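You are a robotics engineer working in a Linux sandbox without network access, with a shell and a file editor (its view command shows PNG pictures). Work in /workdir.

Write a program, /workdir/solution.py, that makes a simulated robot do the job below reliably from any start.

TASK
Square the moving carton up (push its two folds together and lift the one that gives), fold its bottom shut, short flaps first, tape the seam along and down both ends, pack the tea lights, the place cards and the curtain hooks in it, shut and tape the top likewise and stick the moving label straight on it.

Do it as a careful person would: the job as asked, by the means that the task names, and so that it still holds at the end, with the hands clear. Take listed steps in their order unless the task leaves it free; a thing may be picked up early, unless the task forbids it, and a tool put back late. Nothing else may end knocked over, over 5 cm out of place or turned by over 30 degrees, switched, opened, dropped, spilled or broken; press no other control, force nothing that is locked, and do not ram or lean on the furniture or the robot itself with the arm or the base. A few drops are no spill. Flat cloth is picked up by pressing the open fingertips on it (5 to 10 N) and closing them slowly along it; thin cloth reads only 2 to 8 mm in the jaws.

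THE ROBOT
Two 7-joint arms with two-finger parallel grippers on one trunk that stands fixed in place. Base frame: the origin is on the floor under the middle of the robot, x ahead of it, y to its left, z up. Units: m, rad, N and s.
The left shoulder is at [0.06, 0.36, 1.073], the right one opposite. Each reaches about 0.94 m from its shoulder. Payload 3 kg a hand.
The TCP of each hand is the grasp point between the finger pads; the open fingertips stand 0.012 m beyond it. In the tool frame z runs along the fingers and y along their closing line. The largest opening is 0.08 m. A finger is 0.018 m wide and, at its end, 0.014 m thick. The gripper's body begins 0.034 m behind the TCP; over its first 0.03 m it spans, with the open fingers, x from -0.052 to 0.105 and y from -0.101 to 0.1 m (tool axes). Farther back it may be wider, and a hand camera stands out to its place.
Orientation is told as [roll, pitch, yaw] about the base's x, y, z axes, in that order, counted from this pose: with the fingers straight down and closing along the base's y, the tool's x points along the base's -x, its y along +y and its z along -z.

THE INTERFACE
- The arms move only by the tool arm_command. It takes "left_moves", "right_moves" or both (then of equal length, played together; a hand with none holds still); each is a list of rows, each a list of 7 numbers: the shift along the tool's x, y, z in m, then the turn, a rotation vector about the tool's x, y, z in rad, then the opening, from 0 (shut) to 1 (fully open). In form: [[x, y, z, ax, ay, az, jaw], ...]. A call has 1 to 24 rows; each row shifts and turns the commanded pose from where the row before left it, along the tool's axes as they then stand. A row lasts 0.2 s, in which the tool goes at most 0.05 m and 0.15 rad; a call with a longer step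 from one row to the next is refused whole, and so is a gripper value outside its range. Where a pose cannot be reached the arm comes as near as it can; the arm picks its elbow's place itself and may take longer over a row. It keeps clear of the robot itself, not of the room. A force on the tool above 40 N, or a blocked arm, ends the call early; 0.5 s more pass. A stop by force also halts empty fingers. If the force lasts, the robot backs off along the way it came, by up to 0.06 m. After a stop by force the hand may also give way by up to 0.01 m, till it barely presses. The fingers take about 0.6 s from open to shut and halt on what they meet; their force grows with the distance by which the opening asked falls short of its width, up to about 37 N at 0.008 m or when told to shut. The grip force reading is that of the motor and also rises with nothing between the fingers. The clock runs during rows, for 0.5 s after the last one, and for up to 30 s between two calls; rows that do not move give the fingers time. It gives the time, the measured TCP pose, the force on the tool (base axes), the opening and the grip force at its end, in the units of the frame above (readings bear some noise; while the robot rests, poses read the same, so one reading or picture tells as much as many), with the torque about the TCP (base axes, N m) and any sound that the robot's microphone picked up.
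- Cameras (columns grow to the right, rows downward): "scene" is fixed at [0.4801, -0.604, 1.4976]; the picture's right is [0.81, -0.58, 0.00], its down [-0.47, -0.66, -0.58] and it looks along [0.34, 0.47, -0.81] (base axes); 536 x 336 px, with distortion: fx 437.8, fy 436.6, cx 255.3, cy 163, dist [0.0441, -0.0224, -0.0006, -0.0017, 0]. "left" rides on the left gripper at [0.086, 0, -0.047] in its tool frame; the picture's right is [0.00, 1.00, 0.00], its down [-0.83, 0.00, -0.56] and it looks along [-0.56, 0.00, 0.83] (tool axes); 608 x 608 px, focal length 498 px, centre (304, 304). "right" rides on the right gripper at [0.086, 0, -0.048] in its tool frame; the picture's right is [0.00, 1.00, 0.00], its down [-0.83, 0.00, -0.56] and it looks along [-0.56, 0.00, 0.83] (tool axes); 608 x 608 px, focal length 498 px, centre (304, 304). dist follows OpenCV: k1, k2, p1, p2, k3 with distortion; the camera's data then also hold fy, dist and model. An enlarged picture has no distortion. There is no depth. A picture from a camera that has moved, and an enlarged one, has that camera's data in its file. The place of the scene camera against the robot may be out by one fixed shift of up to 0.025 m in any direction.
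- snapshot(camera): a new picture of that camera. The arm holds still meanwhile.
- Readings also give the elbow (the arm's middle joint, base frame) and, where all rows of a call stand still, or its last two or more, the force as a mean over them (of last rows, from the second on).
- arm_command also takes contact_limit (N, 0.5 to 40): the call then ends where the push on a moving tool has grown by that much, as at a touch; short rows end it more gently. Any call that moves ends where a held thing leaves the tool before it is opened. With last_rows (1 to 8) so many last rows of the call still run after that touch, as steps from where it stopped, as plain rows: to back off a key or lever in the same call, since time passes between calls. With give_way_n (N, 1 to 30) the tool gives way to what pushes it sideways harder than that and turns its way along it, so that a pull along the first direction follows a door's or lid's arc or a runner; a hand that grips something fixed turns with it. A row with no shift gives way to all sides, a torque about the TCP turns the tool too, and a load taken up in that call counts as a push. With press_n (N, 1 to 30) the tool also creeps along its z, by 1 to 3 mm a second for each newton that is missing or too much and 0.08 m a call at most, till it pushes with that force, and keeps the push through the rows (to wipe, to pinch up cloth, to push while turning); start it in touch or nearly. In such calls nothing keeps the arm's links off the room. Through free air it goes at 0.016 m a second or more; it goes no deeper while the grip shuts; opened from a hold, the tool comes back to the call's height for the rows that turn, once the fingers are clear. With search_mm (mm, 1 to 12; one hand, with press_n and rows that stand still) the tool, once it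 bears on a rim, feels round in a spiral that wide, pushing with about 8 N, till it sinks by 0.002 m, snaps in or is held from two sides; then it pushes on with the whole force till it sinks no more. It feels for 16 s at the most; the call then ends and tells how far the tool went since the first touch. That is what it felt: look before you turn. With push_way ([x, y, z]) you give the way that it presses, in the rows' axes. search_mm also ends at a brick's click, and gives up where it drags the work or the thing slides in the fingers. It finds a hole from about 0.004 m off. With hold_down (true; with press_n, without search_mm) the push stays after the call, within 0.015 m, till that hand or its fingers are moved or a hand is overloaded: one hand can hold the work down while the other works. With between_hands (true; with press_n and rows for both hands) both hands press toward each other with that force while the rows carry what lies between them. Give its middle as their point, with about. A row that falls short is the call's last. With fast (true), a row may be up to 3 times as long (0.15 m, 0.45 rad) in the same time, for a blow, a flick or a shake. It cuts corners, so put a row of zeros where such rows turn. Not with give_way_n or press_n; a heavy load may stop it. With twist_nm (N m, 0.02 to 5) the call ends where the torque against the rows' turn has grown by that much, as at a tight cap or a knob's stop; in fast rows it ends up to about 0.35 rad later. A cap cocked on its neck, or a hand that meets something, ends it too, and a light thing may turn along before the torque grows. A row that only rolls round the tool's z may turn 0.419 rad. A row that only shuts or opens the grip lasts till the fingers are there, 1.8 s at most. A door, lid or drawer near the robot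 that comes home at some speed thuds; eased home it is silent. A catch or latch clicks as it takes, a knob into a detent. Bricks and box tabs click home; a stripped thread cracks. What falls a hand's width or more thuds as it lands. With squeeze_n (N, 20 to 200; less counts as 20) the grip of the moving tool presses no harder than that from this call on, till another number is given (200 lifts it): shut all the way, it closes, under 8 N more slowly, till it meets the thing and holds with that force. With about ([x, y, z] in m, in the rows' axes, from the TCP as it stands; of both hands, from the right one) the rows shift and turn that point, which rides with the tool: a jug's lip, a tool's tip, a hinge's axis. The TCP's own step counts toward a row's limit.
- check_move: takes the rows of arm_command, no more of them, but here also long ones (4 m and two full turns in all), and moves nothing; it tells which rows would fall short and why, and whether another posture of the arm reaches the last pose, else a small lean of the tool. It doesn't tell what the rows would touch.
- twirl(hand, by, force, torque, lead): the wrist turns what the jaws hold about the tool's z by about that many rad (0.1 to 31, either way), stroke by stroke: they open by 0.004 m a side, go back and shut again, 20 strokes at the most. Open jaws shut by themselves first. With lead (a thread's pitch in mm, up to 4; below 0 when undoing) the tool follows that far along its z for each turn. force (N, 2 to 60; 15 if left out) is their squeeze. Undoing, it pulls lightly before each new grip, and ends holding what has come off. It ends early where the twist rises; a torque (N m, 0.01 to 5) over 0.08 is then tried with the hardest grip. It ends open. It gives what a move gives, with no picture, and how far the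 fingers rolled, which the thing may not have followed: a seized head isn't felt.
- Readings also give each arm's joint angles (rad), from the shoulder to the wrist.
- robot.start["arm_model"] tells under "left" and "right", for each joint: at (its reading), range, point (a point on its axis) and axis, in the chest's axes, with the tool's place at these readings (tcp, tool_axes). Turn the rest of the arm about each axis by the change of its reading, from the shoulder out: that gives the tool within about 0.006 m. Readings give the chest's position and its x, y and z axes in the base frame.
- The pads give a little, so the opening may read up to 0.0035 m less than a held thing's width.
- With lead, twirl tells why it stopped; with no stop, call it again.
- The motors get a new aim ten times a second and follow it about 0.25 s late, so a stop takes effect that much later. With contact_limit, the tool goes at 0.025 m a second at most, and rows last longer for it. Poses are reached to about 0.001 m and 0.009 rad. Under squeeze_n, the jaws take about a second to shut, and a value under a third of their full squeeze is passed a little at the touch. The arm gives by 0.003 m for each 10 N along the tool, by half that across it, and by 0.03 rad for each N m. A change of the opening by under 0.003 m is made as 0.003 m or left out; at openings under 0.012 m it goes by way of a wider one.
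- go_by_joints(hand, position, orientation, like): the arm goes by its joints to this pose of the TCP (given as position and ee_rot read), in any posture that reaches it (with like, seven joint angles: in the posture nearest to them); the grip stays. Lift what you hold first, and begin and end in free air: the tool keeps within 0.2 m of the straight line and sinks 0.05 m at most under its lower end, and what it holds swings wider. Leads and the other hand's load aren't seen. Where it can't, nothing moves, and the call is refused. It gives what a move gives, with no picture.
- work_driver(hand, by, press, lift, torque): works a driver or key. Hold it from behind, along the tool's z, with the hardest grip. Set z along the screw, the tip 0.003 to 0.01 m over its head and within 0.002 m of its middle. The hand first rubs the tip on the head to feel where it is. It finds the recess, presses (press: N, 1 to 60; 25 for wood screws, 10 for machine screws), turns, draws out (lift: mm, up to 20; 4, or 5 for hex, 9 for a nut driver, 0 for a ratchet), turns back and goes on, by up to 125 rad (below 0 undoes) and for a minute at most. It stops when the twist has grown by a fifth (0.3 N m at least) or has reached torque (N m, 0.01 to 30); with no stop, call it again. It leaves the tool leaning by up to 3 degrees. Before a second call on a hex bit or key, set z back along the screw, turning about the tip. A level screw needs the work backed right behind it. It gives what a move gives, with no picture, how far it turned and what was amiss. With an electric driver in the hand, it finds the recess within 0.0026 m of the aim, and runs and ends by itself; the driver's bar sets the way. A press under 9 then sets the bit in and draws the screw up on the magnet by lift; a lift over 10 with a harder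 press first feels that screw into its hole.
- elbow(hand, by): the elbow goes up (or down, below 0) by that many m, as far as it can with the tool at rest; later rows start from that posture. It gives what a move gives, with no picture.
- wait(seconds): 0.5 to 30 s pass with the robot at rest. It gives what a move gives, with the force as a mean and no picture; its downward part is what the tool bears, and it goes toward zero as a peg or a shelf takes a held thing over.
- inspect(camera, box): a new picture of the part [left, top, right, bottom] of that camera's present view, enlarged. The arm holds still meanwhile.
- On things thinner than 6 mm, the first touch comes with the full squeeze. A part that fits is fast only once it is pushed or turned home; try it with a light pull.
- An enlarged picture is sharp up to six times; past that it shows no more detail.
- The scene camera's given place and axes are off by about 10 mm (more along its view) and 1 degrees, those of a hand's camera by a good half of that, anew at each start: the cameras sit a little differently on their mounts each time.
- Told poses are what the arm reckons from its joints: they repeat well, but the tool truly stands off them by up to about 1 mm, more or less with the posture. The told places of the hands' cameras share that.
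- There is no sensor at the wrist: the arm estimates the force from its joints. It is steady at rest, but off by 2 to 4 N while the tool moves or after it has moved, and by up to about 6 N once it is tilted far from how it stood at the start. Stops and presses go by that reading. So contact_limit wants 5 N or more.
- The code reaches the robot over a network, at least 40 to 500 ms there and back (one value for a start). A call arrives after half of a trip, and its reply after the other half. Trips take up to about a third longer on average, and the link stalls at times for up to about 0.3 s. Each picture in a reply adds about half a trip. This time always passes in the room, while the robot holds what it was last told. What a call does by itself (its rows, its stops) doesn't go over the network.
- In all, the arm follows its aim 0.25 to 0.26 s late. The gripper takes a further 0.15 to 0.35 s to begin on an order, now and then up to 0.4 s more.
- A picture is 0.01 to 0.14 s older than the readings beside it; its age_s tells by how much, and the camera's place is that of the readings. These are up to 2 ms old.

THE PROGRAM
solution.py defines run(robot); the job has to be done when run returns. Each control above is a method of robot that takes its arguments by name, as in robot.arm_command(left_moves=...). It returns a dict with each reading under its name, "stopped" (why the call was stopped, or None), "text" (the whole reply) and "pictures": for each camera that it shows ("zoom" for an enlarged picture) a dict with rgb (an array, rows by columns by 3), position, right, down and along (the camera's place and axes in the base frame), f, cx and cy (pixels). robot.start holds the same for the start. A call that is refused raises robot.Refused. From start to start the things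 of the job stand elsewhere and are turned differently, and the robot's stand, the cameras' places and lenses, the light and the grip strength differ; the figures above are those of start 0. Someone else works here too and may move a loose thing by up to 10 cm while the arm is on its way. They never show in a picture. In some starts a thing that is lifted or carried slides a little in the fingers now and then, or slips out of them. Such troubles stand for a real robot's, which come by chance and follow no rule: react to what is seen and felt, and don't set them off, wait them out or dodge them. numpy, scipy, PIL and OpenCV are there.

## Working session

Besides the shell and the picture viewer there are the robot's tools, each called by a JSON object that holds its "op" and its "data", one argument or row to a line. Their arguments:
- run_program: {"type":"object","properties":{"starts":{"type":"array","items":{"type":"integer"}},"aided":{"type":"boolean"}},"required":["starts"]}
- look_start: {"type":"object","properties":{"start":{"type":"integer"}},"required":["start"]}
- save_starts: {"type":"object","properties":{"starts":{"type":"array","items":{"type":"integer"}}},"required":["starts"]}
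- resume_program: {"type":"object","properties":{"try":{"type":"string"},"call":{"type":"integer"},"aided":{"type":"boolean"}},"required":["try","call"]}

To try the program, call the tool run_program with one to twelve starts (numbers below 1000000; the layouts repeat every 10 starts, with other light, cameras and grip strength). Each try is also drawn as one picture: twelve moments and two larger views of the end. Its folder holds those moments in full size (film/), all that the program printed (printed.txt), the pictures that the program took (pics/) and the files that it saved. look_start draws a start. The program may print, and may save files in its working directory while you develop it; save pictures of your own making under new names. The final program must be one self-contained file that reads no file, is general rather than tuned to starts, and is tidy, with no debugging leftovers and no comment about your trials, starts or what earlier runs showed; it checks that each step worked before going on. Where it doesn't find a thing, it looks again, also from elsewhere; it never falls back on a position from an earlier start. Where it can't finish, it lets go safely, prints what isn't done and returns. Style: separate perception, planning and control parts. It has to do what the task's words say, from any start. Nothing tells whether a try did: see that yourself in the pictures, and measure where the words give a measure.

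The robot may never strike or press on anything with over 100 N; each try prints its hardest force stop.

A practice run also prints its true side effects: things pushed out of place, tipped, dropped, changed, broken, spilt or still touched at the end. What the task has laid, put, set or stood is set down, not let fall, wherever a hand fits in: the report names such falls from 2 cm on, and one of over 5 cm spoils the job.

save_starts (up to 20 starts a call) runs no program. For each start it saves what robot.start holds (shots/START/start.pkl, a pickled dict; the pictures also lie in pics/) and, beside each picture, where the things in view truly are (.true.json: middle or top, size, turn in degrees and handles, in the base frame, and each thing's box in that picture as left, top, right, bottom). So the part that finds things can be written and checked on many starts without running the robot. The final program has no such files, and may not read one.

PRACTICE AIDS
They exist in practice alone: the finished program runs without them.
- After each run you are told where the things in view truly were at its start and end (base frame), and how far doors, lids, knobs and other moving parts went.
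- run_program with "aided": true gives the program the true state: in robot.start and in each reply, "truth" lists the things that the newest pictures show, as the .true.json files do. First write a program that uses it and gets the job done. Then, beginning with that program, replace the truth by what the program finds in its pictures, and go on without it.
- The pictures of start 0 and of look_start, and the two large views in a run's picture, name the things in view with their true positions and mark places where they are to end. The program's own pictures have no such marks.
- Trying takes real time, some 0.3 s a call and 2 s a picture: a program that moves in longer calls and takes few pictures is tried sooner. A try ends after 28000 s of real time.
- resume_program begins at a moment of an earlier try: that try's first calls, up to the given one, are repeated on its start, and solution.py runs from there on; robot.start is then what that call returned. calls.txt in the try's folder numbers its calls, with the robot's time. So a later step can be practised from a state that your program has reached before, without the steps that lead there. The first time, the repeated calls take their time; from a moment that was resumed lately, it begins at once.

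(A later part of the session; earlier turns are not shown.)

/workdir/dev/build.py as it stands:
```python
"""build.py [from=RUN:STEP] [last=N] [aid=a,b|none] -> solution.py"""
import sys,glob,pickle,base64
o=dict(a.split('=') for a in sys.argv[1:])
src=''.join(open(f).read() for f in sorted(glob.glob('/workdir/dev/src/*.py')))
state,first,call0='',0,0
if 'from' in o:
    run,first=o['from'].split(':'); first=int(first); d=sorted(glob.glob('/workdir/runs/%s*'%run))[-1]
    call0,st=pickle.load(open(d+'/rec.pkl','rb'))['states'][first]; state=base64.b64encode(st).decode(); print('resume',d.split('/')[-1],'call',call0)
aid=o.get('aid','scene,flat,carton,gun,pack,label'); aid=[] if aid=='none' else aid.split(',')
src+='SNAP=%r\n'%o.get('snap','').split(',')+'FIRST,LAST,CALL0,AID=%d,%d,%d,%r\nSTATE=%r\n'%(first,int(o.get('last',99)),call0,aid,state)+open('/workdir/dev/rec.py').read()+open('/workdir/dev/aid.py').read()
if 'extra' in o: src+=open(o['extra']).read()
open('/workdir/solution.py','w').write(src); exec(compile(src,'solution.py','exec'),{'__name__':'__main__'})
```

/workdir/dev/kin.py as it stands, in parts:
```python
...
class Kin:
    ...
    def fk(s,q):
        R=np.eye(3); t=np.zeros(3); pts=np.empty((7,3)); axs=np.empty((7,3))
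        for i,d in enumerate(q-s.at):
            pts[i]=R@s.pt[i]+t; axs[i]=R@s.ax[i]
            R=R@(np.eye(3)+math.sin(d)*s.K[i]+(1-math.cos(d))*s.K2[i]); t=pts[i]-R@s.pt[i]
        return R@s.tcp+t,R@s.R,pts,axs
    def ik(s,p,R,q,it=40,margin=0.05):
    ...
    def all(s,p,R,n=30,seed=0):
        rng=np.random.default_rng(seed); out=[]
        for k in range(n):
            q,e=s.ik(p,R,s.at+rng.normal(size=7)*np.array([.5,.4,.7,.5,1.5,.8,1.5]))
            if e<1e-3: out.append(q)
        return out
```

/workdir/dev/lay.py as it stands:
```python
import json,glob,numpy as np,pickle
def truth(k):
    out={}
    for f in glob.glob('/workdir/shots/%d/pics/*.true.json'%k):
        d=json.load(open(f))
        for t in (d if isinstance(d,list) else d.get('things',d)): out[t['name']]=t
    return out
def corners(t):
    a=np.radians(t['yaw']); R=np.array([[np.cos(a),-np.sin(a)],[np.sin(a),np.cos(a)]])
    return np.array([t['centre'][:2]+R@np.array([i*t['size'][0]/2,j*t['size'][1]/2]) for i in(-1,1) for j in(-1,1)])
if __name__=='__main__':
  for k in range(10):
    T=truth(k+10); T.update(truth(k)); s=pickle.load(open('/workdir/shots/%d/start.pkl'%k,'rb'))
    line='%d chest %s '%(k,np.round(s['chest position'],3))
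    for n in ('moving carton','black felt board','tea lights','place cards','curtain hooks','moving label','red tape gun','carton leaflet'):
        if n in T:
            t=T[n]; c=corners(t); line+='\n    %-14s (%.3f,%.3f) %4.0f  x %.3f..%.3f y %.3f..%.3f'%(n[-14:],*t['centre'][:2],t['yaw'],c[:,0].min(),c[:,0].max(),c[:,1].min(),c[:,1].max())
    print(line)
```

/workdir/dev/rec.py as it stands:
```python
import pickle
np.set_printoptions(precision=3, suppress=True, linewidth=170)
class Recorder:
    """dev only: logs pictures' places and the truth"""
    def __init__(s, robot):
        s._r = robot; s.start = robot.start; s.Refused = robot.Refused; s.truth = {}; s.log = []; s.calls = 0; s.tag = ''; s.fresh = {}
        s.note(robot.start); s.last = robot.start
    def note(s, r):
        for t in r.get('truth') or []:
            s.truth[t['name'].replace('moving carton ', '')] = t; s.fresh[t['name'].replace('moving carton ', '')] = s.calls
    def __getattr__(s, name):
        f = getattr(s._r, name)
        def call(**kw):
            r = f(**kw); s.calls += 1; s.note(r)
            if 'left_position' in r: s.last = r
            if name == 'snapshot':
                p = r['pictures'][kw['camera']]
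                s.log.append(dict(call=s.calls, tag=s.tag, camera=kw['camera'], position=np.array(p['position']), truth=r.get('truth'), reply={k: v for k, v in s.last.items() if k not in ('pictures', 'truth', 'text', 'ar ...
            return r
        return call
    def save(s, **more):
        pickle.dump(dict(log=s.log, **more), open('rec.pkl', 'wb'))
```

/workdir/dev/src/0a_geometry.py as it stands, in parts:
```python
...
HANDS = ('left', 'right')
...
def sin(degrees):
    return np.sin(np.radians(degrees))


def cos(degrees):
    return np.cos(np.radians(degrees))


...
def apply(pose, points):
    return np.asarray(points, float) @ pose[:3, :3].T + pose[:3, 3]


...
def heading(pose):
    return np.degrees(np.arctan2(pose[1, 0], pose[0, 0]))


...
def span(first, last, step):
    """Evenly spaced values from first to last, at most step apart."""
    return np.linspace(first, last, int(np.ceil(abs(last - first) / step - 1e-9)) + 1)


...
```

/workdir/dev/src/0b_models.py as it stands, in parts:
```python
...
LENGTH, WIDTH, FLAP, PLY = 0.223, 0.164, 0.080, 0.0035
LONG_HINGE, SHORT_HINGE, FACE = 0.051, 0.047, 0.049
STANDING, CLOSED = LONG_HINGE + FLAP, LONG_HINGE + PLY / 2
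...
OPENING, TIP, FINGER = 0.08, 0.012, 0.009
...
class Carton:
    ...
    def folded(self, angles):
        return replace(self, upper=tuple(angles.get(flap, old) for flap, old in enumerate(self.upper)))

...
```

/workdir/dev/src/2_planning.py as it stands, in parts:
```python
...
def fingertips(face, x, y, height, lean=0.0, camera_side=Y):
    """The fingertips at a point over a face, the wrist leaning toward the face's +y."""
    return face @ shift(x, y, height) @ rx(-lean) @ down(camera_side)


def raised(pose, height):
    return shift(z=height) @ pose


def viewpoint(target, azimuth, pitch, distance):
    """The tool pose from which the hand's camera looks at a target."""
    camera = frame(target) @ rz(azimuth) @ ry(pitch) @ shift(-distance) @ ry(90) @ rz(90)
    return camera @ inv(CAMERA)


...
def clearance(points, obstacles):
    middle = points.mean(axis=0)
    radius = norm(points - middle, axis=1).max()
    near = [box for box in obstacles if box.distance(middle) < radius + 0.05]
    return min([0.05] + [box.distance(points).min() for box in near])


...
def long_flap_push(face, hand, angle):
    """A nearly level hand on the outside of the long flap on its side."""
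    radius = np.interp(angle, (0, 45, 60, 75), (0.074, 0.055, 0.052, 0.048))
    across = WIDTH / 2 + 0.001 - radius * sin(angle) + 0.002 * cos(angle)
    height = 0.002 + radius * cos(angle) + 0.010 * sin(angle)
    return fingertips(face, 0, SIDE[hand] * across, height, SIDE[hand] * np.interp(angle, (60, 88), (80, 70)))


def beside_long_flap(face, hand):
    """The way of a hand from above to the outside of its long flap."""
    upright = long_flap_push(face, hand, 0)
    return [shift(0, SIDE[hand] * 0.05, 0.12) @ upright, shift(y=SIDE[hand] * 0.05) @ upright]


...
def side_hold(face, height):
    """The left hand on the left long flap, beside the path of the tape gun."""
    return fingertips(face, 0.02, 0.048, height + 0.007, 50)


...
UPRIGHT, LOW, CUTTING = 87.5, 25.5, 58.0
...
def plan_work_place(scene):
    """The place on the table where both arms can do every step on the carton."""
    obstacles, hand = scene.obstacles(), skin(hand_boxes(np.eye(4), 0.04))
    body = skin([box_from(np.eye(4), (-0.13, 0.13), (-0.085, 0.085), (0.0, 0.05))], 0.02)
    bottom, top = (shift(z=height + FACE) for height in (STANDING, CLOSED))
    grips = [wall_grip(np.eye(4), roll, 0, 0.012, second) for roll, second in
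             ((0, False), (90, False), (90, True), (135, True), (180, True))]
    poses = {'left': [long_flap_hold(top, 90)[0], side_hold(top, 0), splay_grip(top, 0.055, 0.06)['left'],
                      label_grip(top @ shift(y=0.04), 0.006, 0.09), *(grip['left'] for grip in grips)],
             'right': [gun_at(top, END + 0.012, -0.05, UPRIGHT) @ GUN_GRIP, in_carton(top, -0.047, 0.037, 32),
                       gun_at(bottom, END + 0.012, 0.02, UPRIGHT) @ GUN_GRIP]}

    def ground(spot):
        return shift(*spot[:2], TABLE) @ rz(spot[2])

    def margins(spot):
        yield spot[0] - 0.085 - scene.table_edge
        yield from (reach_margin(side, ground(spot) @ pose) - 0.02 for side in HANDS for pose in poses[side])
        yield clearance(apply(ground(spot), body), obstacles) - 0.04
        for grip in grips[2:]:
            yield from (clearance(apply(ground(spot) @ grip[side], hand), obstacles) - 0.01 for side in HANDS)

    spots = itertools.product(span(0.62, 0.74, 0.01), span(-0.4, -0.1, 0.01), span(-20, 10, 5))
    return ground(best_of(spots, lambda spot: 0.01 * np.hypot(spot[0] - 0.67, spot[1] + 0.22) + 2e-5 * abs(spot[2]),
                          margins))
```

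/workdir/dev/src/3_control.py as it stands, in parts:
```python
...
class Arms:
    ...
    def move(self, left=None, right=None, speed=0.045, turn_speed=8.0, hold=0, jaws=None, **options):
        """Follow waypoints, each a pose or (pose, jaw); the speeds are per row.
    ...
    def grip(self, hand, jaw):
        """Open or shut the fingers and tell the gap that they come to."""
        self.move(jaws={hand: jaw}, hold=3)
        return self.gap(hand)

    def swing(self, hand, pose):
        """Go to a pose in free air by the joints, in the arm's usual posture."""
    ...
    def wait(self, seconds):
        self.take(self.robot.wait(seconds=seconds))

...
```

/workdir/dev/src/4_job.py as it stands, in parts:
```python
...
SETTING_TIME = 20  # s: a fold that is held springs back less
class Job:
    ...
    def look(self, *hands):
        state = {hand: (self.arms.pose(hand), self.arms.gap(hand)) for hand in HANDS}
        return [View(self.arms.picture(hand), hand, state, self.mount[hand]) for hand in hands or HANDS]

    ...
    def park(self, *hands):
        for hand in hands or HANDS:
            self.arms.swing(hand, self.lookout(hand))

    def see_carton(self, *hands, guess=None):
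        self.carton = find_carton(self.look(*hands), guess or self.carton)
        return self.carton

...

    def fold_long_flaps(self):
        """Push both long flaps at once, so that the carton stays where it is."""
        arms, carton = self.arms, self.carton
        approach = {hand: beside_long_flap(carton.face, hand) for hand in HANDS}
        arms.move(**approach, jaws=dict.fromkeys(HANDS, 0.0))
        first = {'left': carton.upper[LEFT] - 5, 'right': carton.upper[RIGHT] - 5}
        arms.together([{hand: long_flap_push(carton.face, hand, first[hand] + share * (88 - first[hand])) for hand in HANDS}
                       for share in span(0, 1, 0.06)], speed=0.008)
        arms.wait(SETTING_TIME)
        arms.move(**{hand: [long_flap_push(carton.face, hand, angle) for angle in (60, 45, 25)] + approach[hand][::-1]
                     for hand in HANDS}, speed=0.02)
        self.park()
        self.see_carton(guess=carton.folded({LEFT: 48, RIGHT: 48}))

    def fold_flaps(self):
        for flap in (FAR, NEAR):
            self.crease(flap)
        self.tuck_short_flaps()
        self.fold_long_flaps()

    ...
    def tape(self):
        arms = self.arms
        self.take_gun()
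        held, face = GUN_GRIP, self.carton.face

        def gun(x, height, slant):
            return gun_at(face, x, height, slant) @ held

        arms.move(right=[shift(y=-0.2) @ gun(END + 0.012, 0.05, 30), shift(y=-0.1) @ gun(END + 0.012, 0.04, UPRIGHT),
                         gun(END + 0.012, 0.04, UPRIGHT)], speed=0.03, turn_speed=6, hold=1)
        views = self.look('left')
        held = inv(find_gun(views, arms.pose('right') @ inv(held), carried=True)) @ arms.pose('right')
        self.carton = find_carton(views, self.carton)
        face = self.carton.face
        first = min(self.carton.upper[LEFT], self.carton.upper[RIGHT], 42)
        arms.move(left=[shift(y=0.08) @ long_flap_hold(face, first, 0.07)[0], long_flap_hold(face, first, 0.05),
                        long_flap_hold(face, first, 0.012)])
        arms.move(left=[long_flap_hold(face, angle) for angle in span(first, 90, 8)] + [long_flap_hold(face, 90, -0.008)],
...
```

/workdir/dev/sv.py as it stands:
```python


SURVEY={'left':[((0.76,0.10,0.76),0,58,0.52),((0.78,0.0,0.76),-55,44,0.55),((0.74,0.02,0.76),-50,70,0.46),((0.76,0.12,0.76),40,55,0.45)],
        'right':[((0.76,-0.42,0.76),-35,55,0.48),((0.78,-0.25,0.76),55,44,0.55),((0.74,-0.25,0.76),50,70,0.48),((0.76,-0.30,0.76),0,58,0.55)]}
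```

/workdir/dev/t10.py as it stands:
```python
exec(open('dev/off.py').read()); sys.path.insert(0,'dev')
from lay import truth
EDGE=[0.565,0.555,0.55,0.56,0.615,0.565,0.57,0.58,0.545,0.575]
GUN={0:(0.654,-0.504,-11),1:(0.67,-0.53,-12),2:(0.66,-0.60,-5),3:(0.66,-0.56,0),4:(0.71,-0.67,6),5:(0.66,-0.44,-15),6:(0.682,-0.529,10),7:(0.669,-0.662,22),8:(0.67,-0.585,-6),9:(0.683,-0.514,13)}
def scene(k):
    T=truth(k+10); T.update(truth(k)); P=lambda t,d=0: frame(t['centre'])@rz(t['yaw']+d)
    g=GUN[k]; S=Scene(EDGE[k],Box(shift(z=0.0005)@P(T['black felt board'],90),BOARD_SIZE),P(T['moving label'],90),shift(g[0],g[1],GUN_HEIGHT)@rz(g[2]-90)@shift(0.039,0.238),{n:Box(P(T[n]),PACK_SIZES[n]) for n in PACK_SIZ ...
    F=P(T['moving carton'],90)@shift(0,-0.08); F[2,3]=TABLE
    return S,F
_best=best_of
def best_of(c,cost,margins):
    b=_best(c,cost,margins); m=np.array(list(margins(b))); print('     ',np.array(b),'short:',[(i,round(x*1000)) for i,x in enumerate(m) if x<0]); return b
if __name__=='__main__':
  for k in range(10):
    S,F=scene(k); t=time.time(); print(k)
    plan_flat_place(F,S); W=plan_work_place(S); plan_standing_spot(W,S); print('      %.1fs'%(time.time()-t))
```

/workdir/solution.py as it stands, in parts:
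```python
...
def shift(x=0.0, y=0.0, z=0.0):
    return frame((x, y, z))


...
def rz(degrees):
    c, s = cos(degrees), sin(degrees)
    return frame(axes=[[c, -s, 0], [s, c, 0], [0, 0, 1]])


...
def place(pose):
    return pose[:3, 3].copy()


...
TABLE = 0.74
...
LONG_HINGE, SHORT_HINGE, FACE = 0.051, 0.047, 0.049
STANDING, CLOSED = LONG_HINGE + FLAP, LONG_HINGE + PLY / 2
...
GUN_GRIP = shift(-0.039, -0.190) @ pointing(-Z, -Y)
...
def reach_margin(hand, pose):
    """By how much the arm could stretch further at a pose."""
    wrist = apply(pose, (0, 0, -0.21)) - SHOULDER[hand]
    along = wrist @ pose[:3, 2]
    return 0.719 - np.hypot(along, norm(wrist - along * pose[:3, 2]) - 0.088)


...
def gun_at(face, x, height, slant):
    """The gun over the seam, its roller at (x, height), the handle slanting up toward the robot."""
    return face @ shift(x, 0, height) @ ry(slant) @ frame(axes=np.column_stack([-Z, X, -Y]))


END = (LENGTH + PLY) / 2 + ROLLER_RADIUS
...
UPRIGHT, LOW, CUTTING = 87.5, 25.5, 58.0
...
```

```bash
cd /workdir; cat > /tmp/a.py <<'E'
exec(open('dev/off.py').read())
face=shift(0.681,-0.234,TABLE+STANDING+FACE)@rz(2)
for M in [shift(y=-0.2) @ gun_at(face,END + 0.012, 0.05, 30), shift(y=-0.1) @ gun_at(face,END + 0.012, 0.04, UPRIGHT), gun_at(face,END + 0.012, 0.04, UPRIGHT), gun_at(face,END + 0.012, 0.02, UPRIGHT),gun_at(face,END + 0.012, -0.05, UPRIGHT)]:
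    T=M@GUN_GRIP; print(place(T),T[:3,2],T[:3,0],reach_margin('right',T))
E
python3 /tmp/a.py; tail -8 runs/054*/calls.txt; for r in 033 035 036; do echo "== $r"; sed -n '/^def run/,$p' runs/$r*/solution.py | cut -c1-240; done; grep "^[0-9]* r" runs/03[23]*/printed.txt | cut -c1-150 | head -12
```

```text
[ 0.673 -0.434  1.099] [-0.035  0.999  0.   ] [-0.865 -0.03   0.5  ] 0.11342928721012246
[ 0.849 -0.328  1.152] [-0.035  0.999  0.   ] [-0.044 -0.002  0.999] -0.015728330613512198
[ 0.849 -0.228  1.152] [-0.035  0.999  0.   ] [-0.044 -0.002  0.999] 0.002332589315615974
[ 0.849 -0.228  1.132] [-0.035  0.999  0.   ] [-0.044 -0.002  0.999] 0.004035396783907297
[ 0.849 -0.228  1.062] [-0.035  0.999  0.   ] [-0.044 -0.002  0.999] 0.006085937929784957
96 260.4 s arm_command
97 261.6 s arm_command
98 263.8 s arm_command
99 265.4 s arm_command
100 267.6 s arm_command
101 271.4 s arm_command
102 274.3 s arm_command
103 274.4 s snapshot
== 033
def run(robot):
    A=Arms(robot); A.snap('left')
    C,th=cframe(A)
    H=lambda h: C@tr(-0.08,0,h+0.004)@ry(-25)@tool((0,0,0.012),-Z,x=-X)
    A.move(left=[tr(0,0.08,0)@H(0.11),H(0.09),H(0.06)],lj=1,quiet=True)
    A.move(left=[(H(0.004+0.067*np.cos(b*D)),(0.083-0.067*np.sin(b*D))*2/0.08) for b in range(42,95,8)],v=0.005,hold=2); A.snap('left')
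    C,th=cframe(A); s=-C[:3,0]
    gp=lambda x,h,psi: gunpose(ap(C,(x,0,h)),psi,s)@GRIP
    A.move(right=[tr(0,-0.2,0)@gp(0.15,0.05,40),tr(0,-0.1,0)@gp(0.15,0.05,97),gp(0.145,0.05,97),gp(0.135,-0.04,97)],w=0.1,v=0.03,hold=3); A.snap('right',show=('red tape gun','moving carton'))
    for x in (0.128,0.125,0.122,0.119):
        A.move(right=gp(x,-0.04,97),v=0.003,hold=3,keep=True)
    A.snap('right','left',show=('red tape gun','moving carton'))
    for h in (-0.025,-0.008):
        A.move(right=gp(0.119,h,97),v=0.003,hold=3,keep=True)
    A.snap('right','left',show=('red tape gun','moving carton'))
    print([t for k,t in A.truth.items() if 'tape' in k])
== 035
def run(robot):
    A=Arms(robot); A.snap('left')
    C,th=cframe(A); s=-C[:3,0]
    gp=lambda x,h,psi: gunpose(ap(C,(x,0,h)),psi,s)@GRIP
    S=('red tape gun','moving carton')
    A.move(right=gp(0.06,0.008,97),v=0.003,hold=3)
    A.move(left=[tr(0,0,0.03)@A.pose('left'),tr(-0.02,0.15,0.08)@A.pose('left'),lookat((0.66,-0.03,1.06),(0.68,-0.25,0.92))],v=0.03,lj=1); A.snap('left')
    for x,psi in ((0.04,97),(0.02,90),(-0.02,70),(-0.07,45)):
        A.move(right=gp(x,0.008,psi),v=0.005,hold=3,keep=True); A.snap('left')
    A.move(right=gp(-0.07,0.03,45),v=0.005,hold=3); A.snap('left')
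    A.move(right=gp(-0.09,0.08,45),v=0.005,hold=3); A.snap('left')
    print([t for k,t in A.truth.items() if 'tape' in k])
== 036
def run(robot):
    A=Arms(robot); A.snap('left')
    C,th=cframe(A); s=-C[:3,0]
    gp=lambda x,h,psi: gunpose(ap(C,(x,0,h)),psi,s)@tr(0,0.0045,0)@GRIP
    A.move(right=gp(-0.09,0.008,35),v=0.005,hold=3)
    H=lambda h: fing(C,0.03,0.01,h+0.004,35,1)
    A.move(left=[H(0.1),H(0.02)],lj=0,quiet=True); A.move(left=H(-0.001),v=0.005,hold=3)
    for x,h in ((-0.11,0.008),(-0.119,0.0),(-0.12,-0.02),(-0.12,-0.05),(-0.12,-0.07)):
        A.move(right=gp(x,h,35),v=0.005,hold=2,keep=True)
    A.snap('scene')
    for psi in (45,52,58,64,70):
        A.move(right=gp(-0.122,-0.07,psi),v=0.005,hold=2,keep=True)
    A.snap('scene')
    A.move(right=gp(-0.17,-0.07,60),v=0.01,hold=2,keep=True); A.snap('scene')
    A.move(left=[H(0.1),lookat((0.47,-0.02,0.98),(0.53,-0.23,0.87))],lj=1,quiet=True); A.snap('left')
runs/032_start10/printed.txt:176 r [ 0.701 -0.513  0.77 ] e [0 0 0] 0.3° F [0.4, -0.1, 1.0] T [0.2, 0.1, 0.1] g 0.0219
runs/032_start10/printed.txt:178 r [ 0.701 -0.513  0.799] e [0 0 0] 0.2° F [0.3, -0.2, -5.2] T [-0.02, 0.12, 0.05] g 0.0219
runs/032_start10/printed.txt:182 r [ 0.701 -0.512  1.069] e [0 1 0] 0.4° F [1.5, 0.2, -1.7] T [0.03, 0.35, 0.07] g 0.0219
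runs/032_start10/printed.txt:198 r [ 0.821 -0.28   1.069] e [ 0  1 -2] 0.3° F [0.7, 0.7, -3.3] T [0.2, -0.18, 0.39] g 0.0219
runs/033_start10/printed.txt:199 r [ 0.817 -0.273  1.071] e [0 0 0] 0.3° F [2.0, 1.2, -0.9] T [-0.04, 0.05, 0.4] g 0.0219
runs/033_start10/printed.txt:201 r [ 0.811 -0.273  1.071] e [ 0  0 -1] 0.4° F [2.0, 0.7, -2.7] T [0.09, -0.06, 0.46] g 0.0219
runs/033_start10/printed.txt:202 r [ 0.808 -0.272  1.071] e [0 0 0] 0.3° F [2.1, 1.4, -2.2] T [0.11, 0.0, 0.39] g 0.0219
runs/033_start10/printed.txt:204 r [ 0.805 -0.272  1.071] e [ 0  0 -1] 0.3° F [2.9, 0.9, -2.6] T [0.02, -0.12, 0.49] g 0.0219
runs/033_start10/printed.txt:205 r [ 0.802 -0.271  1.071] e [ 0  0 -1] 0.3° F [3.0, 0.5, -3.0] T [0.13, -0.09, 0.56] g 0.0219
runs/033_start10/printed.txt:208 r [ 0.801 -0.271  1.086] e [ 0  0 -1] 0.2° F [2.1, 0.2, -4.6] T [0.39, -0.08, 0.45] g 0.0219
runs/033_start10/printed.txt:210 r [ 0.801 -0.271  1.103] e [ 0  0 -1] 0.2° F [4.1, -0.5, -4.4] T [0.36, 0.01, 0.68] g 0.0219
```

```bash
cd /workdir; cat > dev/ik.py <<'E'
import math
exec(open('/workdir/dev/t10.py').read().split("_best=")[0]); exec(open('/workdir/dev/kin.py').read())
_s=pickle.load(open('/workdir/shots/0/start.pkl','rb')); K={h:Kin(_s['arm_model'][h],np.array([0,0,1.073])) for h in HANDS}
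def nat(h,M):
    S=[q for q in K[h].all(M[:3,3],M[:3,:3],n=24) if K[h].fk(q)[2][3][2]>1.05 and q[1]>-1.2 and abs(q[0])<1.6]
    if not S: return 'none'
    mar=lambda q:np.minimum(q-K[h].lo,K[h].hi-q).min()
    q=max(S,key=mar); return '%s lim %.2f elbow %s n=%d'%(np.round(q,1),mar(q),np.round(K[h].fk(q)[2][3],2),len(S))
E
cat > /tmp/a.py <<'E'
exec(open('dev/ik.py').read())
print(K['right'].lo,K['right'].hi)
for x,y,a in ((0.67,-0.22,0),(0.67,-0.22,-10),(0.65,-0.22,-10),(0.67,-0.22,-20)):
  for z in (STANDING,CLOSED):
    face=shift(x,y,TABLE+z+FACE)@rz(a); print(x,y,a,z)
    for M in [gun_at(face,END + 0.012, 0.04, UPRIGHT),gun_at(face,0.004-END, -0.06, LOW),gun_at(face,-END-0.025, -0.05, 40)]:
        T=M@GUN_GRIP; print('  ',place(T),round(reach_margin('right',T),3),nat('right',T))
E
python3 /tmp/a.py
```

```text
[-2.862 -1.728 -2.862  0.105 -2.862 -0.576 -3.648] [2.862 1.728 2.862 3.037 2.862 3.124 2.077]
0.67 -0.22 0 0.131
   [ 0.838 -0.22   1.152] 0.022 [-0.1  0.9  0.1  0.9  1.5  1.6  1.3] lim 0.79 elbow [ 0.36 -0.39  1.19] n=17
   [ 0.394 -0.22   0.977] 0.45 [ 0.8  0.1 -1.1  2.7  1.4  1.7 -0.8] lim 0.30 elbow [ 0.15 -0.36  1.39] n=13
   [ 0.399 -0.22   1.022] 0.454 [-0.6 -0.1  0.3  2.7  1.4  1.7 -0.4] lim 0.29 elbow [ 0.11 -0.36  1.4 ] n=13
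0.67 -0.22 0 0.05275
   [ 0.838 -0.22   1.073] 0.026 [-0.1  1.   0.   0.9  1.5  1.7  1.1] lim 0.71 elbow [ 0.37 -0.39  1.17] n=17
   [ 0.394 -0.22   0.899] 0.422 [ 0.8  0.5 -0.9  2.6  1.6  2.  -1. ] lim 0.40 elbow [ 0.25 -0.26  1.32] n=13
   [ 0.399 -0.22   0.944] 0.435 [ 0.8  0.3 -1.   2.7  1.5  1.9 -0.6] lim 0.35 elbow [ 0.2  -0.31  1.36] n=13
0.67 -0.22 -10 0.131
   [ 0.835 -0.249  1.152] 0.058 [-0.1  0.8 -0.   1.2  1.6  1.5  1.2] lim 0.93 elbow [ 0.33 -0.39  1.25] n=17
   [ 0.398 -0.172  0.977] 0.489 [ 1.1 -0.1 -1.2  2.8  1.6  1.4 -0.8] lim 0.19 elbow [ 0.12 -0.4   1.39] n=11
   [ 0.403 -0.173  1.022] 0.495 [ 1.  -0.4 -1.   2.9  1.6  1.2 -0.4] lim 0.17 elbow [ 0.07 -0.47  1.38] n=11
0.67 -0.22 -10 0.05275
   [ 0.835 -0.249  1.073] 0.062 [-0.1  0.8  0.   1.2  1.6  1.5  1. ] lim 0.89 elbow [ 0.35 -0.4   1.22] n=17
   [ 0.398 -0.172  0.899] 0.457 [-0.3  0.3  0.2  2.8  1.7  1.5 -1. ] lim 0.29 elbow [ 0.22 -0.39  1.36] n=11
   [ 0.403 -0.173  0.944] 0.473 [-0.3  0.1  0.2  2.8  1.7  1.5 -0.6] lim 0.24 elbow [ 0.17 -0.37  1.38] n=12
0.65 -0.22 -10 0.131
   [ 0.815 -0.249  1.152] 0.077 [-0.1  0.7 -0.   1.3  1.6  1.5  1.1] lim 0.97 elbow [ 0.32 -0.39  1.27] n=17
   [ 0.378 -0.172  0.977] 0.508 [ 1.2 -0.3 -1.3  2.9  1.6  1.3 -0.8] lim 0.13 elbow [ 0.11 -0.46  1.38] n=11
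   [ 0.383 -0.173  1.022] 0.514 [ 0.8 -0.4 -0.8  2.9  1.6  1.2 -0.4] lim 0.11 elbow [ 0.05 -0.45  1.39] n=11
0.65 -0.22 -10 0.05275
   [ 0.815 -0.249  1.073] 0.082 [-0.1  0.8  0.   1.3  1.6  1.5  1. ] lim 0.97 elbow [ 0.34 -0.4   1.24] n=17
   [ 0.378 -0.172  0.899] 0.475 [-0.3  0.2  0.2  2.8  1.7  1.5 -1. ] lim 0.23 elbow [ 0.21 -0.39  1.36] n=11
   [ 0.383 -0.173  0.944] 0.491 [-0.3  0.1  0.2  2.9  1.7  1.5 -0.6] lim 0.18 elbow [ 0.16 -0.37  1.38] n=12
0.67 -0.22 -20 0.131
   [ 0.828 -0.277  1.152] 0.096 [-0.3  0.6  0.2  1.4  1.6  1.3  1.1] lim 1.02 elbow [ 0.3  -0.41  1.28] n=16
   [ 0.411 -0.126  0.977] 0.497 [ 1.5 -0.3 -1.3  2.9  2.   1.1 -0.9] lim 0.17 elbow [ 0.13 -0.45  1.38] n=11
   [ 0.416 -0.127  1.022] 0.504 [ 1.3 -0.6 -1.2  2.9  1.9  0.9 -0.6] lim 0.18 elbow [ 0.1  -0.52  1.36] n=11
0.67 -0.22 -20 0.05275
   [ 0.828 -0.277  1.073] 0.1 [-0.1  0.7  0.   1.4  1.7  1.4  0.9] lim 1.03 elbow [ 0.32 -0.4   1.26] n=16
   [ 0.411 -0.126  0.899] 0.467 [-0.2  0.3  0.3  2.8  2.   1.4 -1.1] lim 0.24 elbow [ 0.22 -0.36  1.36] n=11
   [ 0.416 -0.127  0.944] 0.482 [-0.2  0.1  0.3  2.8  2.1  1.4 -0.7] lim 0.19 elbow [ 0.16 -0.35  1.38] n=11
```

```bash
cd /workdir; python3 - <<'E'
p='dev/src/2_planning.py'; s=open(p).read()
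s=s.replace('''def beside_long_flap(face, hand):''','''def long_flap_press(face, angle, off=0.0):
    """The left hand's fingertips flat on the outside of the left long flap."""
    lean = max(90 - angle, 15)
    off += PLY / 2 + FINGER * sin(lean + angle - 90)
    return fingertips(face, 0, WIDTH / 2 - 0.062 * sin(angle) + off * cos(angle),
                      LONG_HINGE - FACE + 0.062 * cos(angle) + off * sin(angle), lean)


def beside_long_flap(face, hand):''')
s=s.replace("yield from (reach_margin(side, ground(spot) @ pose) - 0.02 for side","yield from (reach_margin(side, ground(spot) @ pose) - 0.045 for side")
s=s.replace("side_hold(top, 0), splay_grip","side_hold(top, 0), long_flap_press(top, 90), splay_grip")
s=s.replace("gun_at(bottom, END + 0.012, 0.02, UPRIGHT)","gun_at(bottom, END + 0.012, 0.04, UPRIGHT)")
s=s.replace("span(-20, 10, 5))\n    return ground","span(-15, 10, 2.5))\n    return ground")
open(p,'w').write(s)
p='dev/src/4_job.py'; s=open(p).read()
a=s.index("    def fold_long_flaps(self"); b=s.index("    def fold_flaps")
s=s[:a]+'''    def fold_long_flaps(self):
        """Press the left long flap flat, which holds the carton, and push the right one over."""
        arms, face = self.arms, self.carton.face
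        press = [long_flap_press(face, angle) for angle in span(self.carton.upper[LEFT], 90, 5)]
        above = [raised(long_flap_press(face, self.carton.upper[LEFT], 0.03), 0.08),
                 long_flap_press(face, self.carton.upper[LEFT], 0.015)]
        arms.move(left=above, jaws={'left': 0.6})
        arms.move(left=press + [long_flap_press(face, 90, -0.0025)], speed=0.006, hold=2)
        approach = beside_long_flap(face, 'right')
        arms.move(right=approach, jaws={'right': 0.0})
        arms.move(right=[long_flap_push(face, 'right', angle) for angle in span(self.carton.upper[RIGHT] - 10, 88, 5)], speed=0.008)
        arms.wait(SETTING_TIME)
        arms.move(right=[long_flap_push(face, 'right', angle) for angle in (60, 45, 25)] + approach[::-1], speed=0.02)
        arms.move(left=press[::-2] + above[::-1], speed=0.015)
        self.park()
        self.see_carton(guess=self.carton.folded({LEFT: 50, RIGHT: 50}))

'''+s[b:]
s=s.replace("""[shift(y=-0.2) @ gun(END + 0.012, 0.05, 30), shift(y=-0.1) @ gun(END + 0.012, 0.04, UPRIGHT),
                         gun(END + 0.012, 0.04, UPRIGHT)]""","""[shift(y=-0.15) @ gun(0.08, 0.12, 40), gun(END + 0.012, 0.08, 75),
                         gun(END + 0.012, 0.04, UPRIGHT)]""")
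open(p,'w').write(s)
E
cat > /tmp/a.py <<'E'
exec(open('dev/t10.py').read().split("if __name__")[0])
for k in range(10):
    S,F=scene(k); plan_work_place(S)
E
python3 /tmp/a.py
```

```text
      [ 0.65 -0.19 -2.5 ] short: []
      [ 0.64 -0.2   0.  ] short: []
      [ 0.63 -0.22  0.  ] short: [(0, -5), (19, -9)]
      [ 0.65 -0.19 -2.5 ] short: []
      [ 0.68 -0.12 -7.5 ] short: [(0, -20), (11, -3), (13, -2), (14, -41), (19, -9)]
      [ 0.65 -0.19 -2.5 ] short: []
      [ 0.66 -0.17 -5.  ] short: []
      [ 0.65 -0.21  0.  ] short: [(0, -15), (3, -8), (11, -4), (13, -3), (14, -8), (19, -11)]
      [ 0.63 -0.22  0.  ] short: []
      [ 0.66 -0.17 -5.  ] short: [(19, -1)]
```

```bash
cd /workdir; python3 - <<'E'
p='dev/src/2_planning.py'; s=open(p).read()
s=s.replace("        yield from (reach_margin(side, ground(spot) @ pose) - 0.045 for side in HANDS for pose in poses[side])\n",
"""        reaches = [reach_margin(side, ground(spot) @ pose) for side in HANDS for pose in poses[side]]
        yield from (min(reach - 0.018, 0.25 * (reach - 0.045)) for reach in reaches)
""")
s=s.replace("yield clearance(apply(ground(spot), body), obstacles) - 0.04","yield 2 * (clearance(apply(ground(spot), body), obstacles) - 0.045)")
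s=s.replace("yield from (clearance(apply(ground(spot) @ grip[side], hand), obstacles) - 0.01 for side in HANDS)","yield from (2 * (clearance(apply(ground(spot) @ grip[side], hand), obstacles) - 0.01) for side in HANDS)")
open(p,'w').write(s)
E
python3 /tmp/a.py; python3 dev/build.py last=6
```

```text
      [ 0.65 -0.19 -2.5 ] short: []
      [ 0.64 -0.2   0.  ] short: []
      [ 0.64 -0.23 -7.5 ] short: [(3, -5), (19, -4)]
      [ 0.65 -0.19 -2.5 ] short: []
      [ 0.67 -0.27  0.  ] short: [(0, -30), (1, -3), (2, -2), (3, -36), (4, -7), (5, -1), (10, -2), (11, -8), (13, -8), (14, -10), (19, -22)]
      [ 0.65 -0.19 -2.5 ] short: []
      [ 0.66 -0.17 -5.  ] short: []
      [ 0.66 -0.23 -5.  ] short: [(0, -5), (3, -8), (4, -1), (10, -1), (19, -3)]
      [ 0.63 -0.22  0.  ] short: []
      [ 0.66 -0.18 -2.5 ] short: [(11, -1), (13, 0)]
```

{"op": "run_program", "data": {
  "starts": [20],
  "aided": true
}}

```text
start 20: the program ran to its end; ended at 401 s after 140 calls; force stops 0; side effects: none; picture: runs/055_start20/film.png
truly, at the start (base frame, m): moving carton middle [0.738, -0.127, 0.742], turned -94.0 degrees; tea lights middle [0.657, 0.07, 0.77], turned -7.0 degrees; moving carton inside top [0.693, -0.124, 0.823], turned -94.0 degrees; place cards middle [0.636, 0.19, 0.764], turned -93.0 degrees; curtain hooks middle [0.721, 0.186, 0.766], turned -84.0 degrees; moving label middle [0.851, 0.138, 0.824], turned -89.0 degrees; moving carton back bottom flap middle [0.637, -0.281, 0.751], turned to 0.0 degrees (shut 90.0, open 0.0); moving carton back wall middle [0.728, -0.286, 0.751], turned to 178.0 degrees (shut 90.0, open 0.0); moving carton front bottom flap middle [0.647, -0.121, 0.742], turned to 0.0 degrees (shut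 90.0, open 0.0); moving carton left bottom flap middle [0.652, -0.091, 0.748], turned to 0.0 degrees (shut 90.0, open 0.0); black felt board middle [0.771, 0.147, 0.744], turned -89.0 degrees; moving carton left wall middle [0.74, -0.097, 0.748], turned to 2.0 degrees (shut 90.0, open 0.0); moving carton back top flap middle [0.819, -0.292, 0.751], turned to 0.0 degrees (shut 90.0, open 0.0); label feeder middle [0.877, 0.138, 0.786], turned -89.0 degrees; red tape gun middle [0.749, -0.506, 0.769], turned -11.0 degrees; moving carton front top flap middle [0.829, -0.132, 0.742], turned to 0.0 degrees (shut 90.0, open 0.0)
truly, at the end (base frame, m): moving carton middle [0.668, -0.088, 0.792], turned -7.0 degrees; tea lights middle [0.657, 0.07, 0.77], turned -7.0 degrees; place cards middle [0.636, 0.19, 0.764], turned -93.0 degrees; curtain hooks middle [0.721, 0.186, 0.766], turned -84.0 degrees; moving label middle [0.851, 0.138, 0.824], turned -89.0 degrees; moving carton back top flap middle [0.656, -0.25, 0.884], turned to 0.9 degrees (shut 90.0, open 0.0); moving carton front top flap middle [0.668, -0.088, 0.884], turned to 0.9 degrees (shut 90.0, open 0.0); moving carton left top flap middle [0.551, -0.156, 0.88], turned to 0.1 degrees (shut 90.0, open 0.0)
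truly, parts that move: moving carton back bottom flap turns from 90 (shut) to 0 (open) degrees: 0 at the start, -5.7 to 90.3 on the way, 90 at the end; moving carton back wall turns from 90 (shut) to 0 (open) degrees: 178 at the start, 45 to 178 on the way, 92.4 at the end; moving carton front bottom flap turns from 90 (shut) to 0 (open) degrees: 0 at the start, -1.1 to 90.3 on the way, 90 at the end; moving carton left bottom flap turns from 90 (shut) to 0 (open) degrees: 0 at the start, 0 to 99.1 on the way, 89.7 at the end; moving carton left wall turns from 90 (shut) to 0 (open) degrees: 2 at the start, 2 to 135 on the way, 87.6 at the end; moving carton back top flap turns from 90 (shut) to 0 (open) degrees: 0 at the start, 0 to 4.6 on the way, 0.9 at the end; moving carton front top flap turns from 90 (shut) to 0 (open) degrees: 0 at the start, -0.5 to 2 on the way, 0.9 at the end; moving carton left top flap turns from 90 (shut) to 0 (open) degrees: 0 at the start, 0 to 0.1 on the way, 0.1 at the end
4 13 -1] e[ 1  6 -2] r F[  7 -12   2] e[ 2 -7  0] 
  carton (0.637 -0.170 0.871|66) off [-1  2] corner 100 [0, 0, 0, 0] tilt 90
== 2 turn the carton to the working place (call 37, 69 s)
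  carton (0.668 -0.171 0.871|-5) off [8 0] corner 94 [0, 0, 0, 0] tilt 90
== 3 fold the bottom shut (call 46, 86 s)
  carton (0.673 -0.182 0.871|-4) off [  5 -11] corner 88 [0, 58, 0, -1] tilt 90
  carton (0.666 -0.189 0.871|-4) off [-6 -7] corner 91 [58, 58, 0, -1] tilt 90
  carton (0.678 -0.199 0.871|-6) off [12 -9] corner 88 [94, 93, -1, -3] tilt 90
   #65 tuck_short_flaps:951  l F[-3  2  8] e[0 1 4] 
  carton (0.681 -0.218 0.871|-5) off [  5 -19] corner 88 [83, 88, 38, -1] tilt 90
   #74 fold_long_flaps:965  l F[ 1 -1  7] e[0 0 4] 
   #77 fold_long_flaps:968  r F[2 1 6] e[0 0 2] 
  carton (0.682 -0.221 0.871|-5) off [ 0 -3] corner 88 [88, 88, 52, 51] tilt 90
== 4 tape the bottom (call 85, 263 s)
  gun (0.880 -0.588 0.769|-101) guess (0.880 -0.588 0.769|-101)
   #91 take_gun:993  r F[ 0  3 -6] e[0 0 0] 
  gun in hand off [-0.  2.  0.] [-2.  1.  0.] 0
  carton (0.682 -0.221 0.871|-5) off [0 0] corner 88 [88, 88, 52, 51] tilt 90
   #96 tape:1019  r F[ 4  1 -5] e[-1  0  0] 
   #97 tape:1021  l F[ 1 -1 13] e[ 0 -1  8] r F[ 4  1 -5] e[-1  0  0] 
   #98 tape:1023  l F[ 2 -2 12] e[ 0 -1  8] 
   #99 tape:1024  l F[ 1 -1 13] e[ 0 -1  8] 
   #101 tape:1027  l F[ 2 -1 12] e[ 0 -1  7] r F[3 0 5] e[-1  1  4] rip rip,
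   #102 tape:1028  r F[ 3 -1  5] e[-1  1  4] 
  carton (0.681 -0.220 0.871|-5) off [0 1] corner 88 [90, 90, 90, 90] tilt 90
   #105 tape:1031  r F[ 4 -1  3] e[-2  1  4] 
   #106 tape:1032  l F[-4  0 16] e[1 0 7] r F[ 3 -2  3] e[-2  1  4] 
   #109 tape:1033  l F[-2  0 15] e[1 0 7] rip rip,
   #110 tape:1037  l F[-1  0 16] e[1 0 7] rip
   #111 tape:1040  l F[-1  1 16] e[1 0 7] snap
   #112 tape:1043  l F[-1  0 16] e[1 0 7] 
  carton (0.681 -0.220 0.871|-5) off [0 0] corner 88 [90, 90, 90, 90] tilt 90
== 5 turn the carton over (call 123, 362 s)
   #125 turn_over:1058  l F[-3  9  4] e[2 5 0] r F[  5 -10   2] e[ 0 -6  0] 
   #126 turn_over:1059  l F[-2 10  0] e[ 2  6 -2] r F[ 3 -9  0] e[ 0 -6  0] 
   #128 turn_over:1060  l F[0 9 7] e[2 5 3] r F[ -1 -13   6] e[ 0 -7  3] 
   #131 turn_over:1064  l F[-2 12  4] e[3 7 0] r F[  2 -12   2] e[ 0 -6  1] 
   #132 turn_over:1065  l F[-6  8  0] e[ 1  6 -2] r F[  6 -10   0] e[ 1 -6  1] 
   #133 turn_over:1066  l F[-4 10  6] e[2 6 2] r F[  5 -11   7] e[ 1 -6  4] 
  carton (0.661 -0.170 0.793|-7) off [1 0] corner 92 [0, None, 0, 0] tilt 90
```

```bash
cd /workdir; ls runs/055*/pics | tail -12 | tr '\n' ' '; python3 dev/show.py 500 3 055 -7 -6 -5 -4 -3 f11
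```

```text
120_left.json 120_left.png 130_left.json 130_left.png 150_left.json 150_left.png 151_right.json 151_right.png 169_left.json 169_left.png 170_right.json 170_right.png /workdir/runs/055_start20 (1500, 1000)
```

View /workdir/v/a.png

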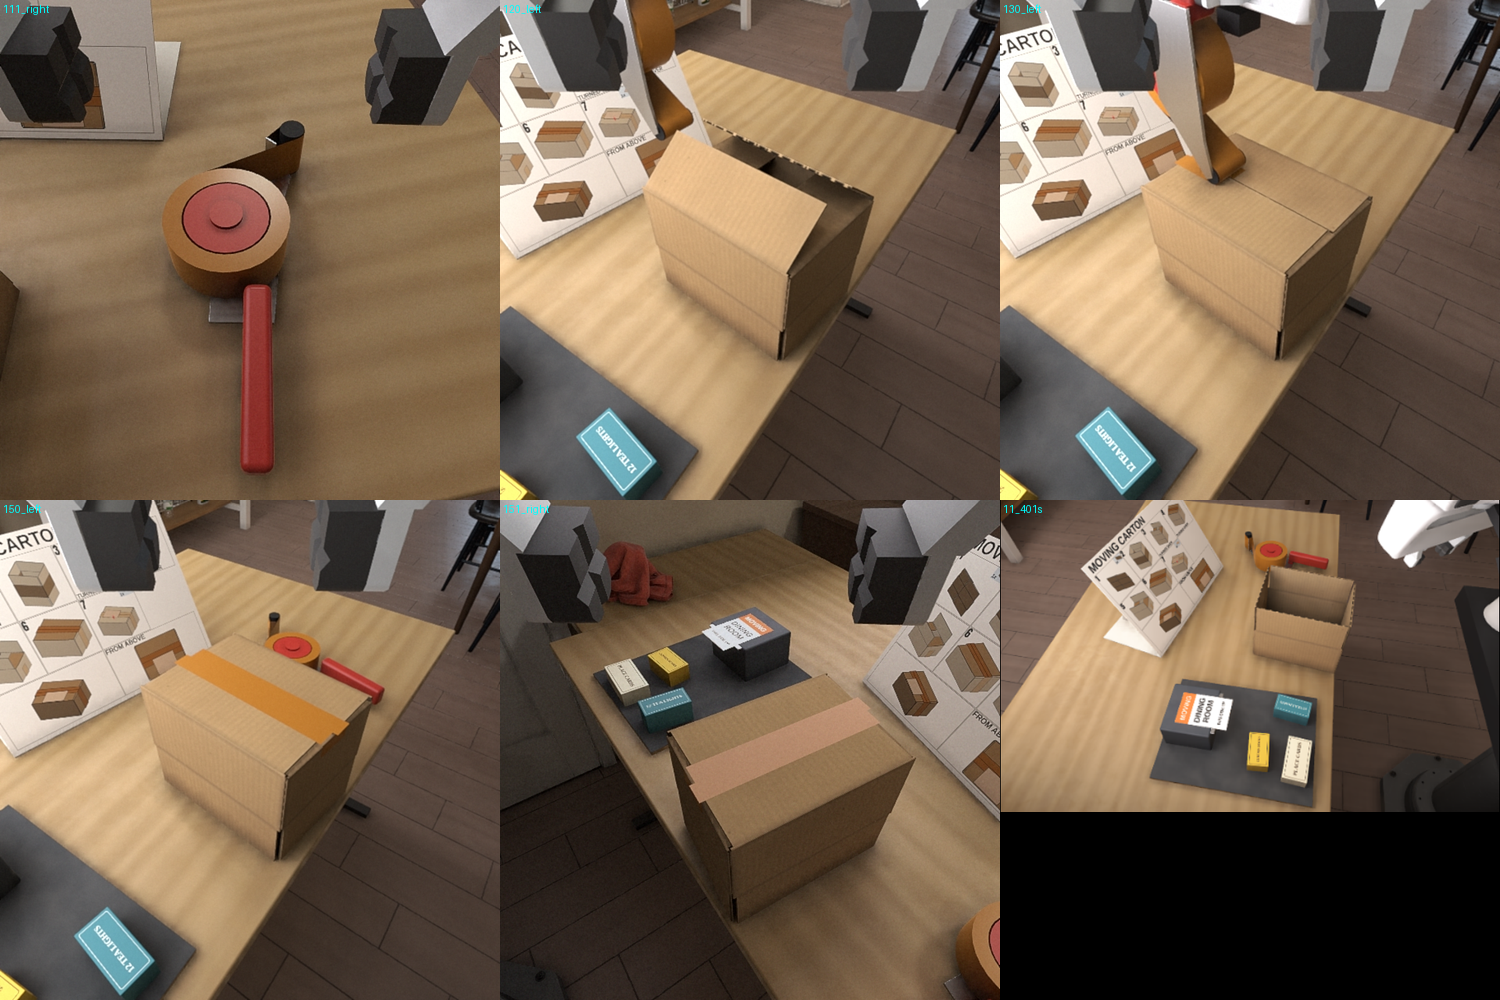

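```bash
cd /workdir; python3 - <<'E'
from PIL import Image
import numpy as np
r='runs/055_start20/pics/'
ims=[]
for f,c in (('150_left',(320,220,480,400)),('151_right',(180,280,340,460)),('169_left',(300,260,480,460)),('170_right',(160,320,340,520))):
    im=np.array(Image.open(r+f+'.png').convert('RGB').rotate(180).crop(c).resize((400,450),Image.LANCZOS)).astype(float)
    ims.append((255*(im/255)**0.6).astype(np.uint8))
Image.fromarray(np.hstack(ims)).save('v/a.png')
E
```

```text
(no output)
```

View /workdir/v/a.png

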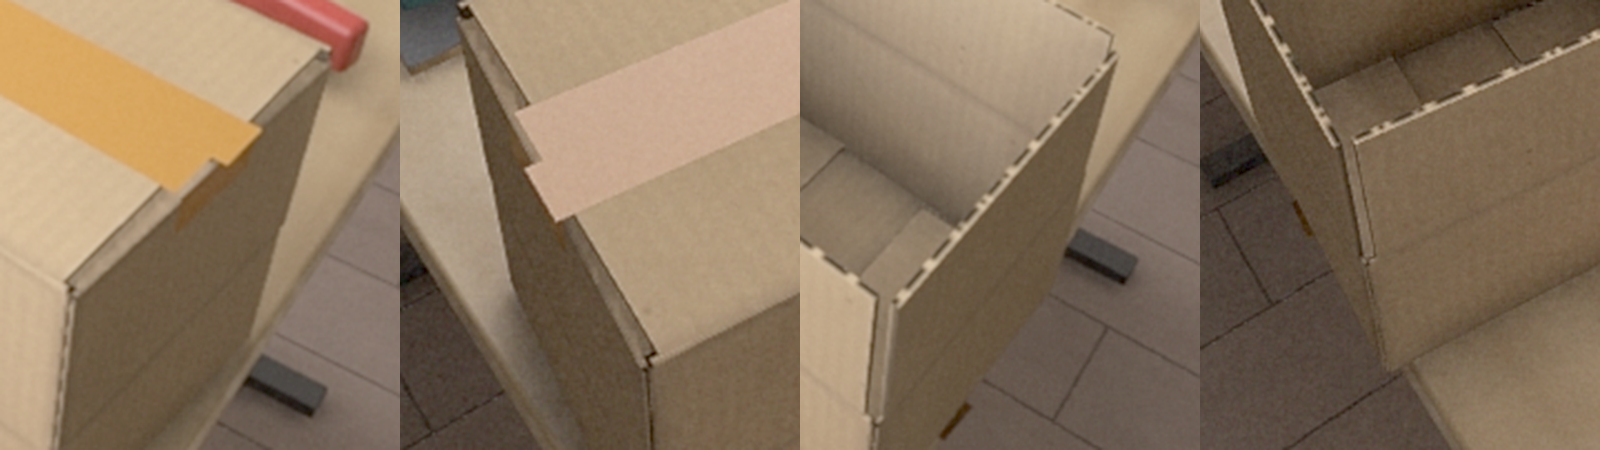

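```bash
cd /workdir; cat > dev/x2.py <<'E'
def near_end(self, z=0.0):
    p = apply(self.carton.pose, (-0.113, 0, z))
    self.arms.swing('right', viewpoint(p, heading(self.carton.pose) + 25, 28, 0.24)); self.look('right'); self.park('right')
_turn = Job.turn_over
def turn_over(self):
    near_end(self, 0.02); _turn(self); near_end(self, -0.01)
Job.turn_over = turn_over
E
python3 dev/build.py from=055:5 last=6 extra=dev/x2.py
```

```text
resume 055_start20 call 123
```

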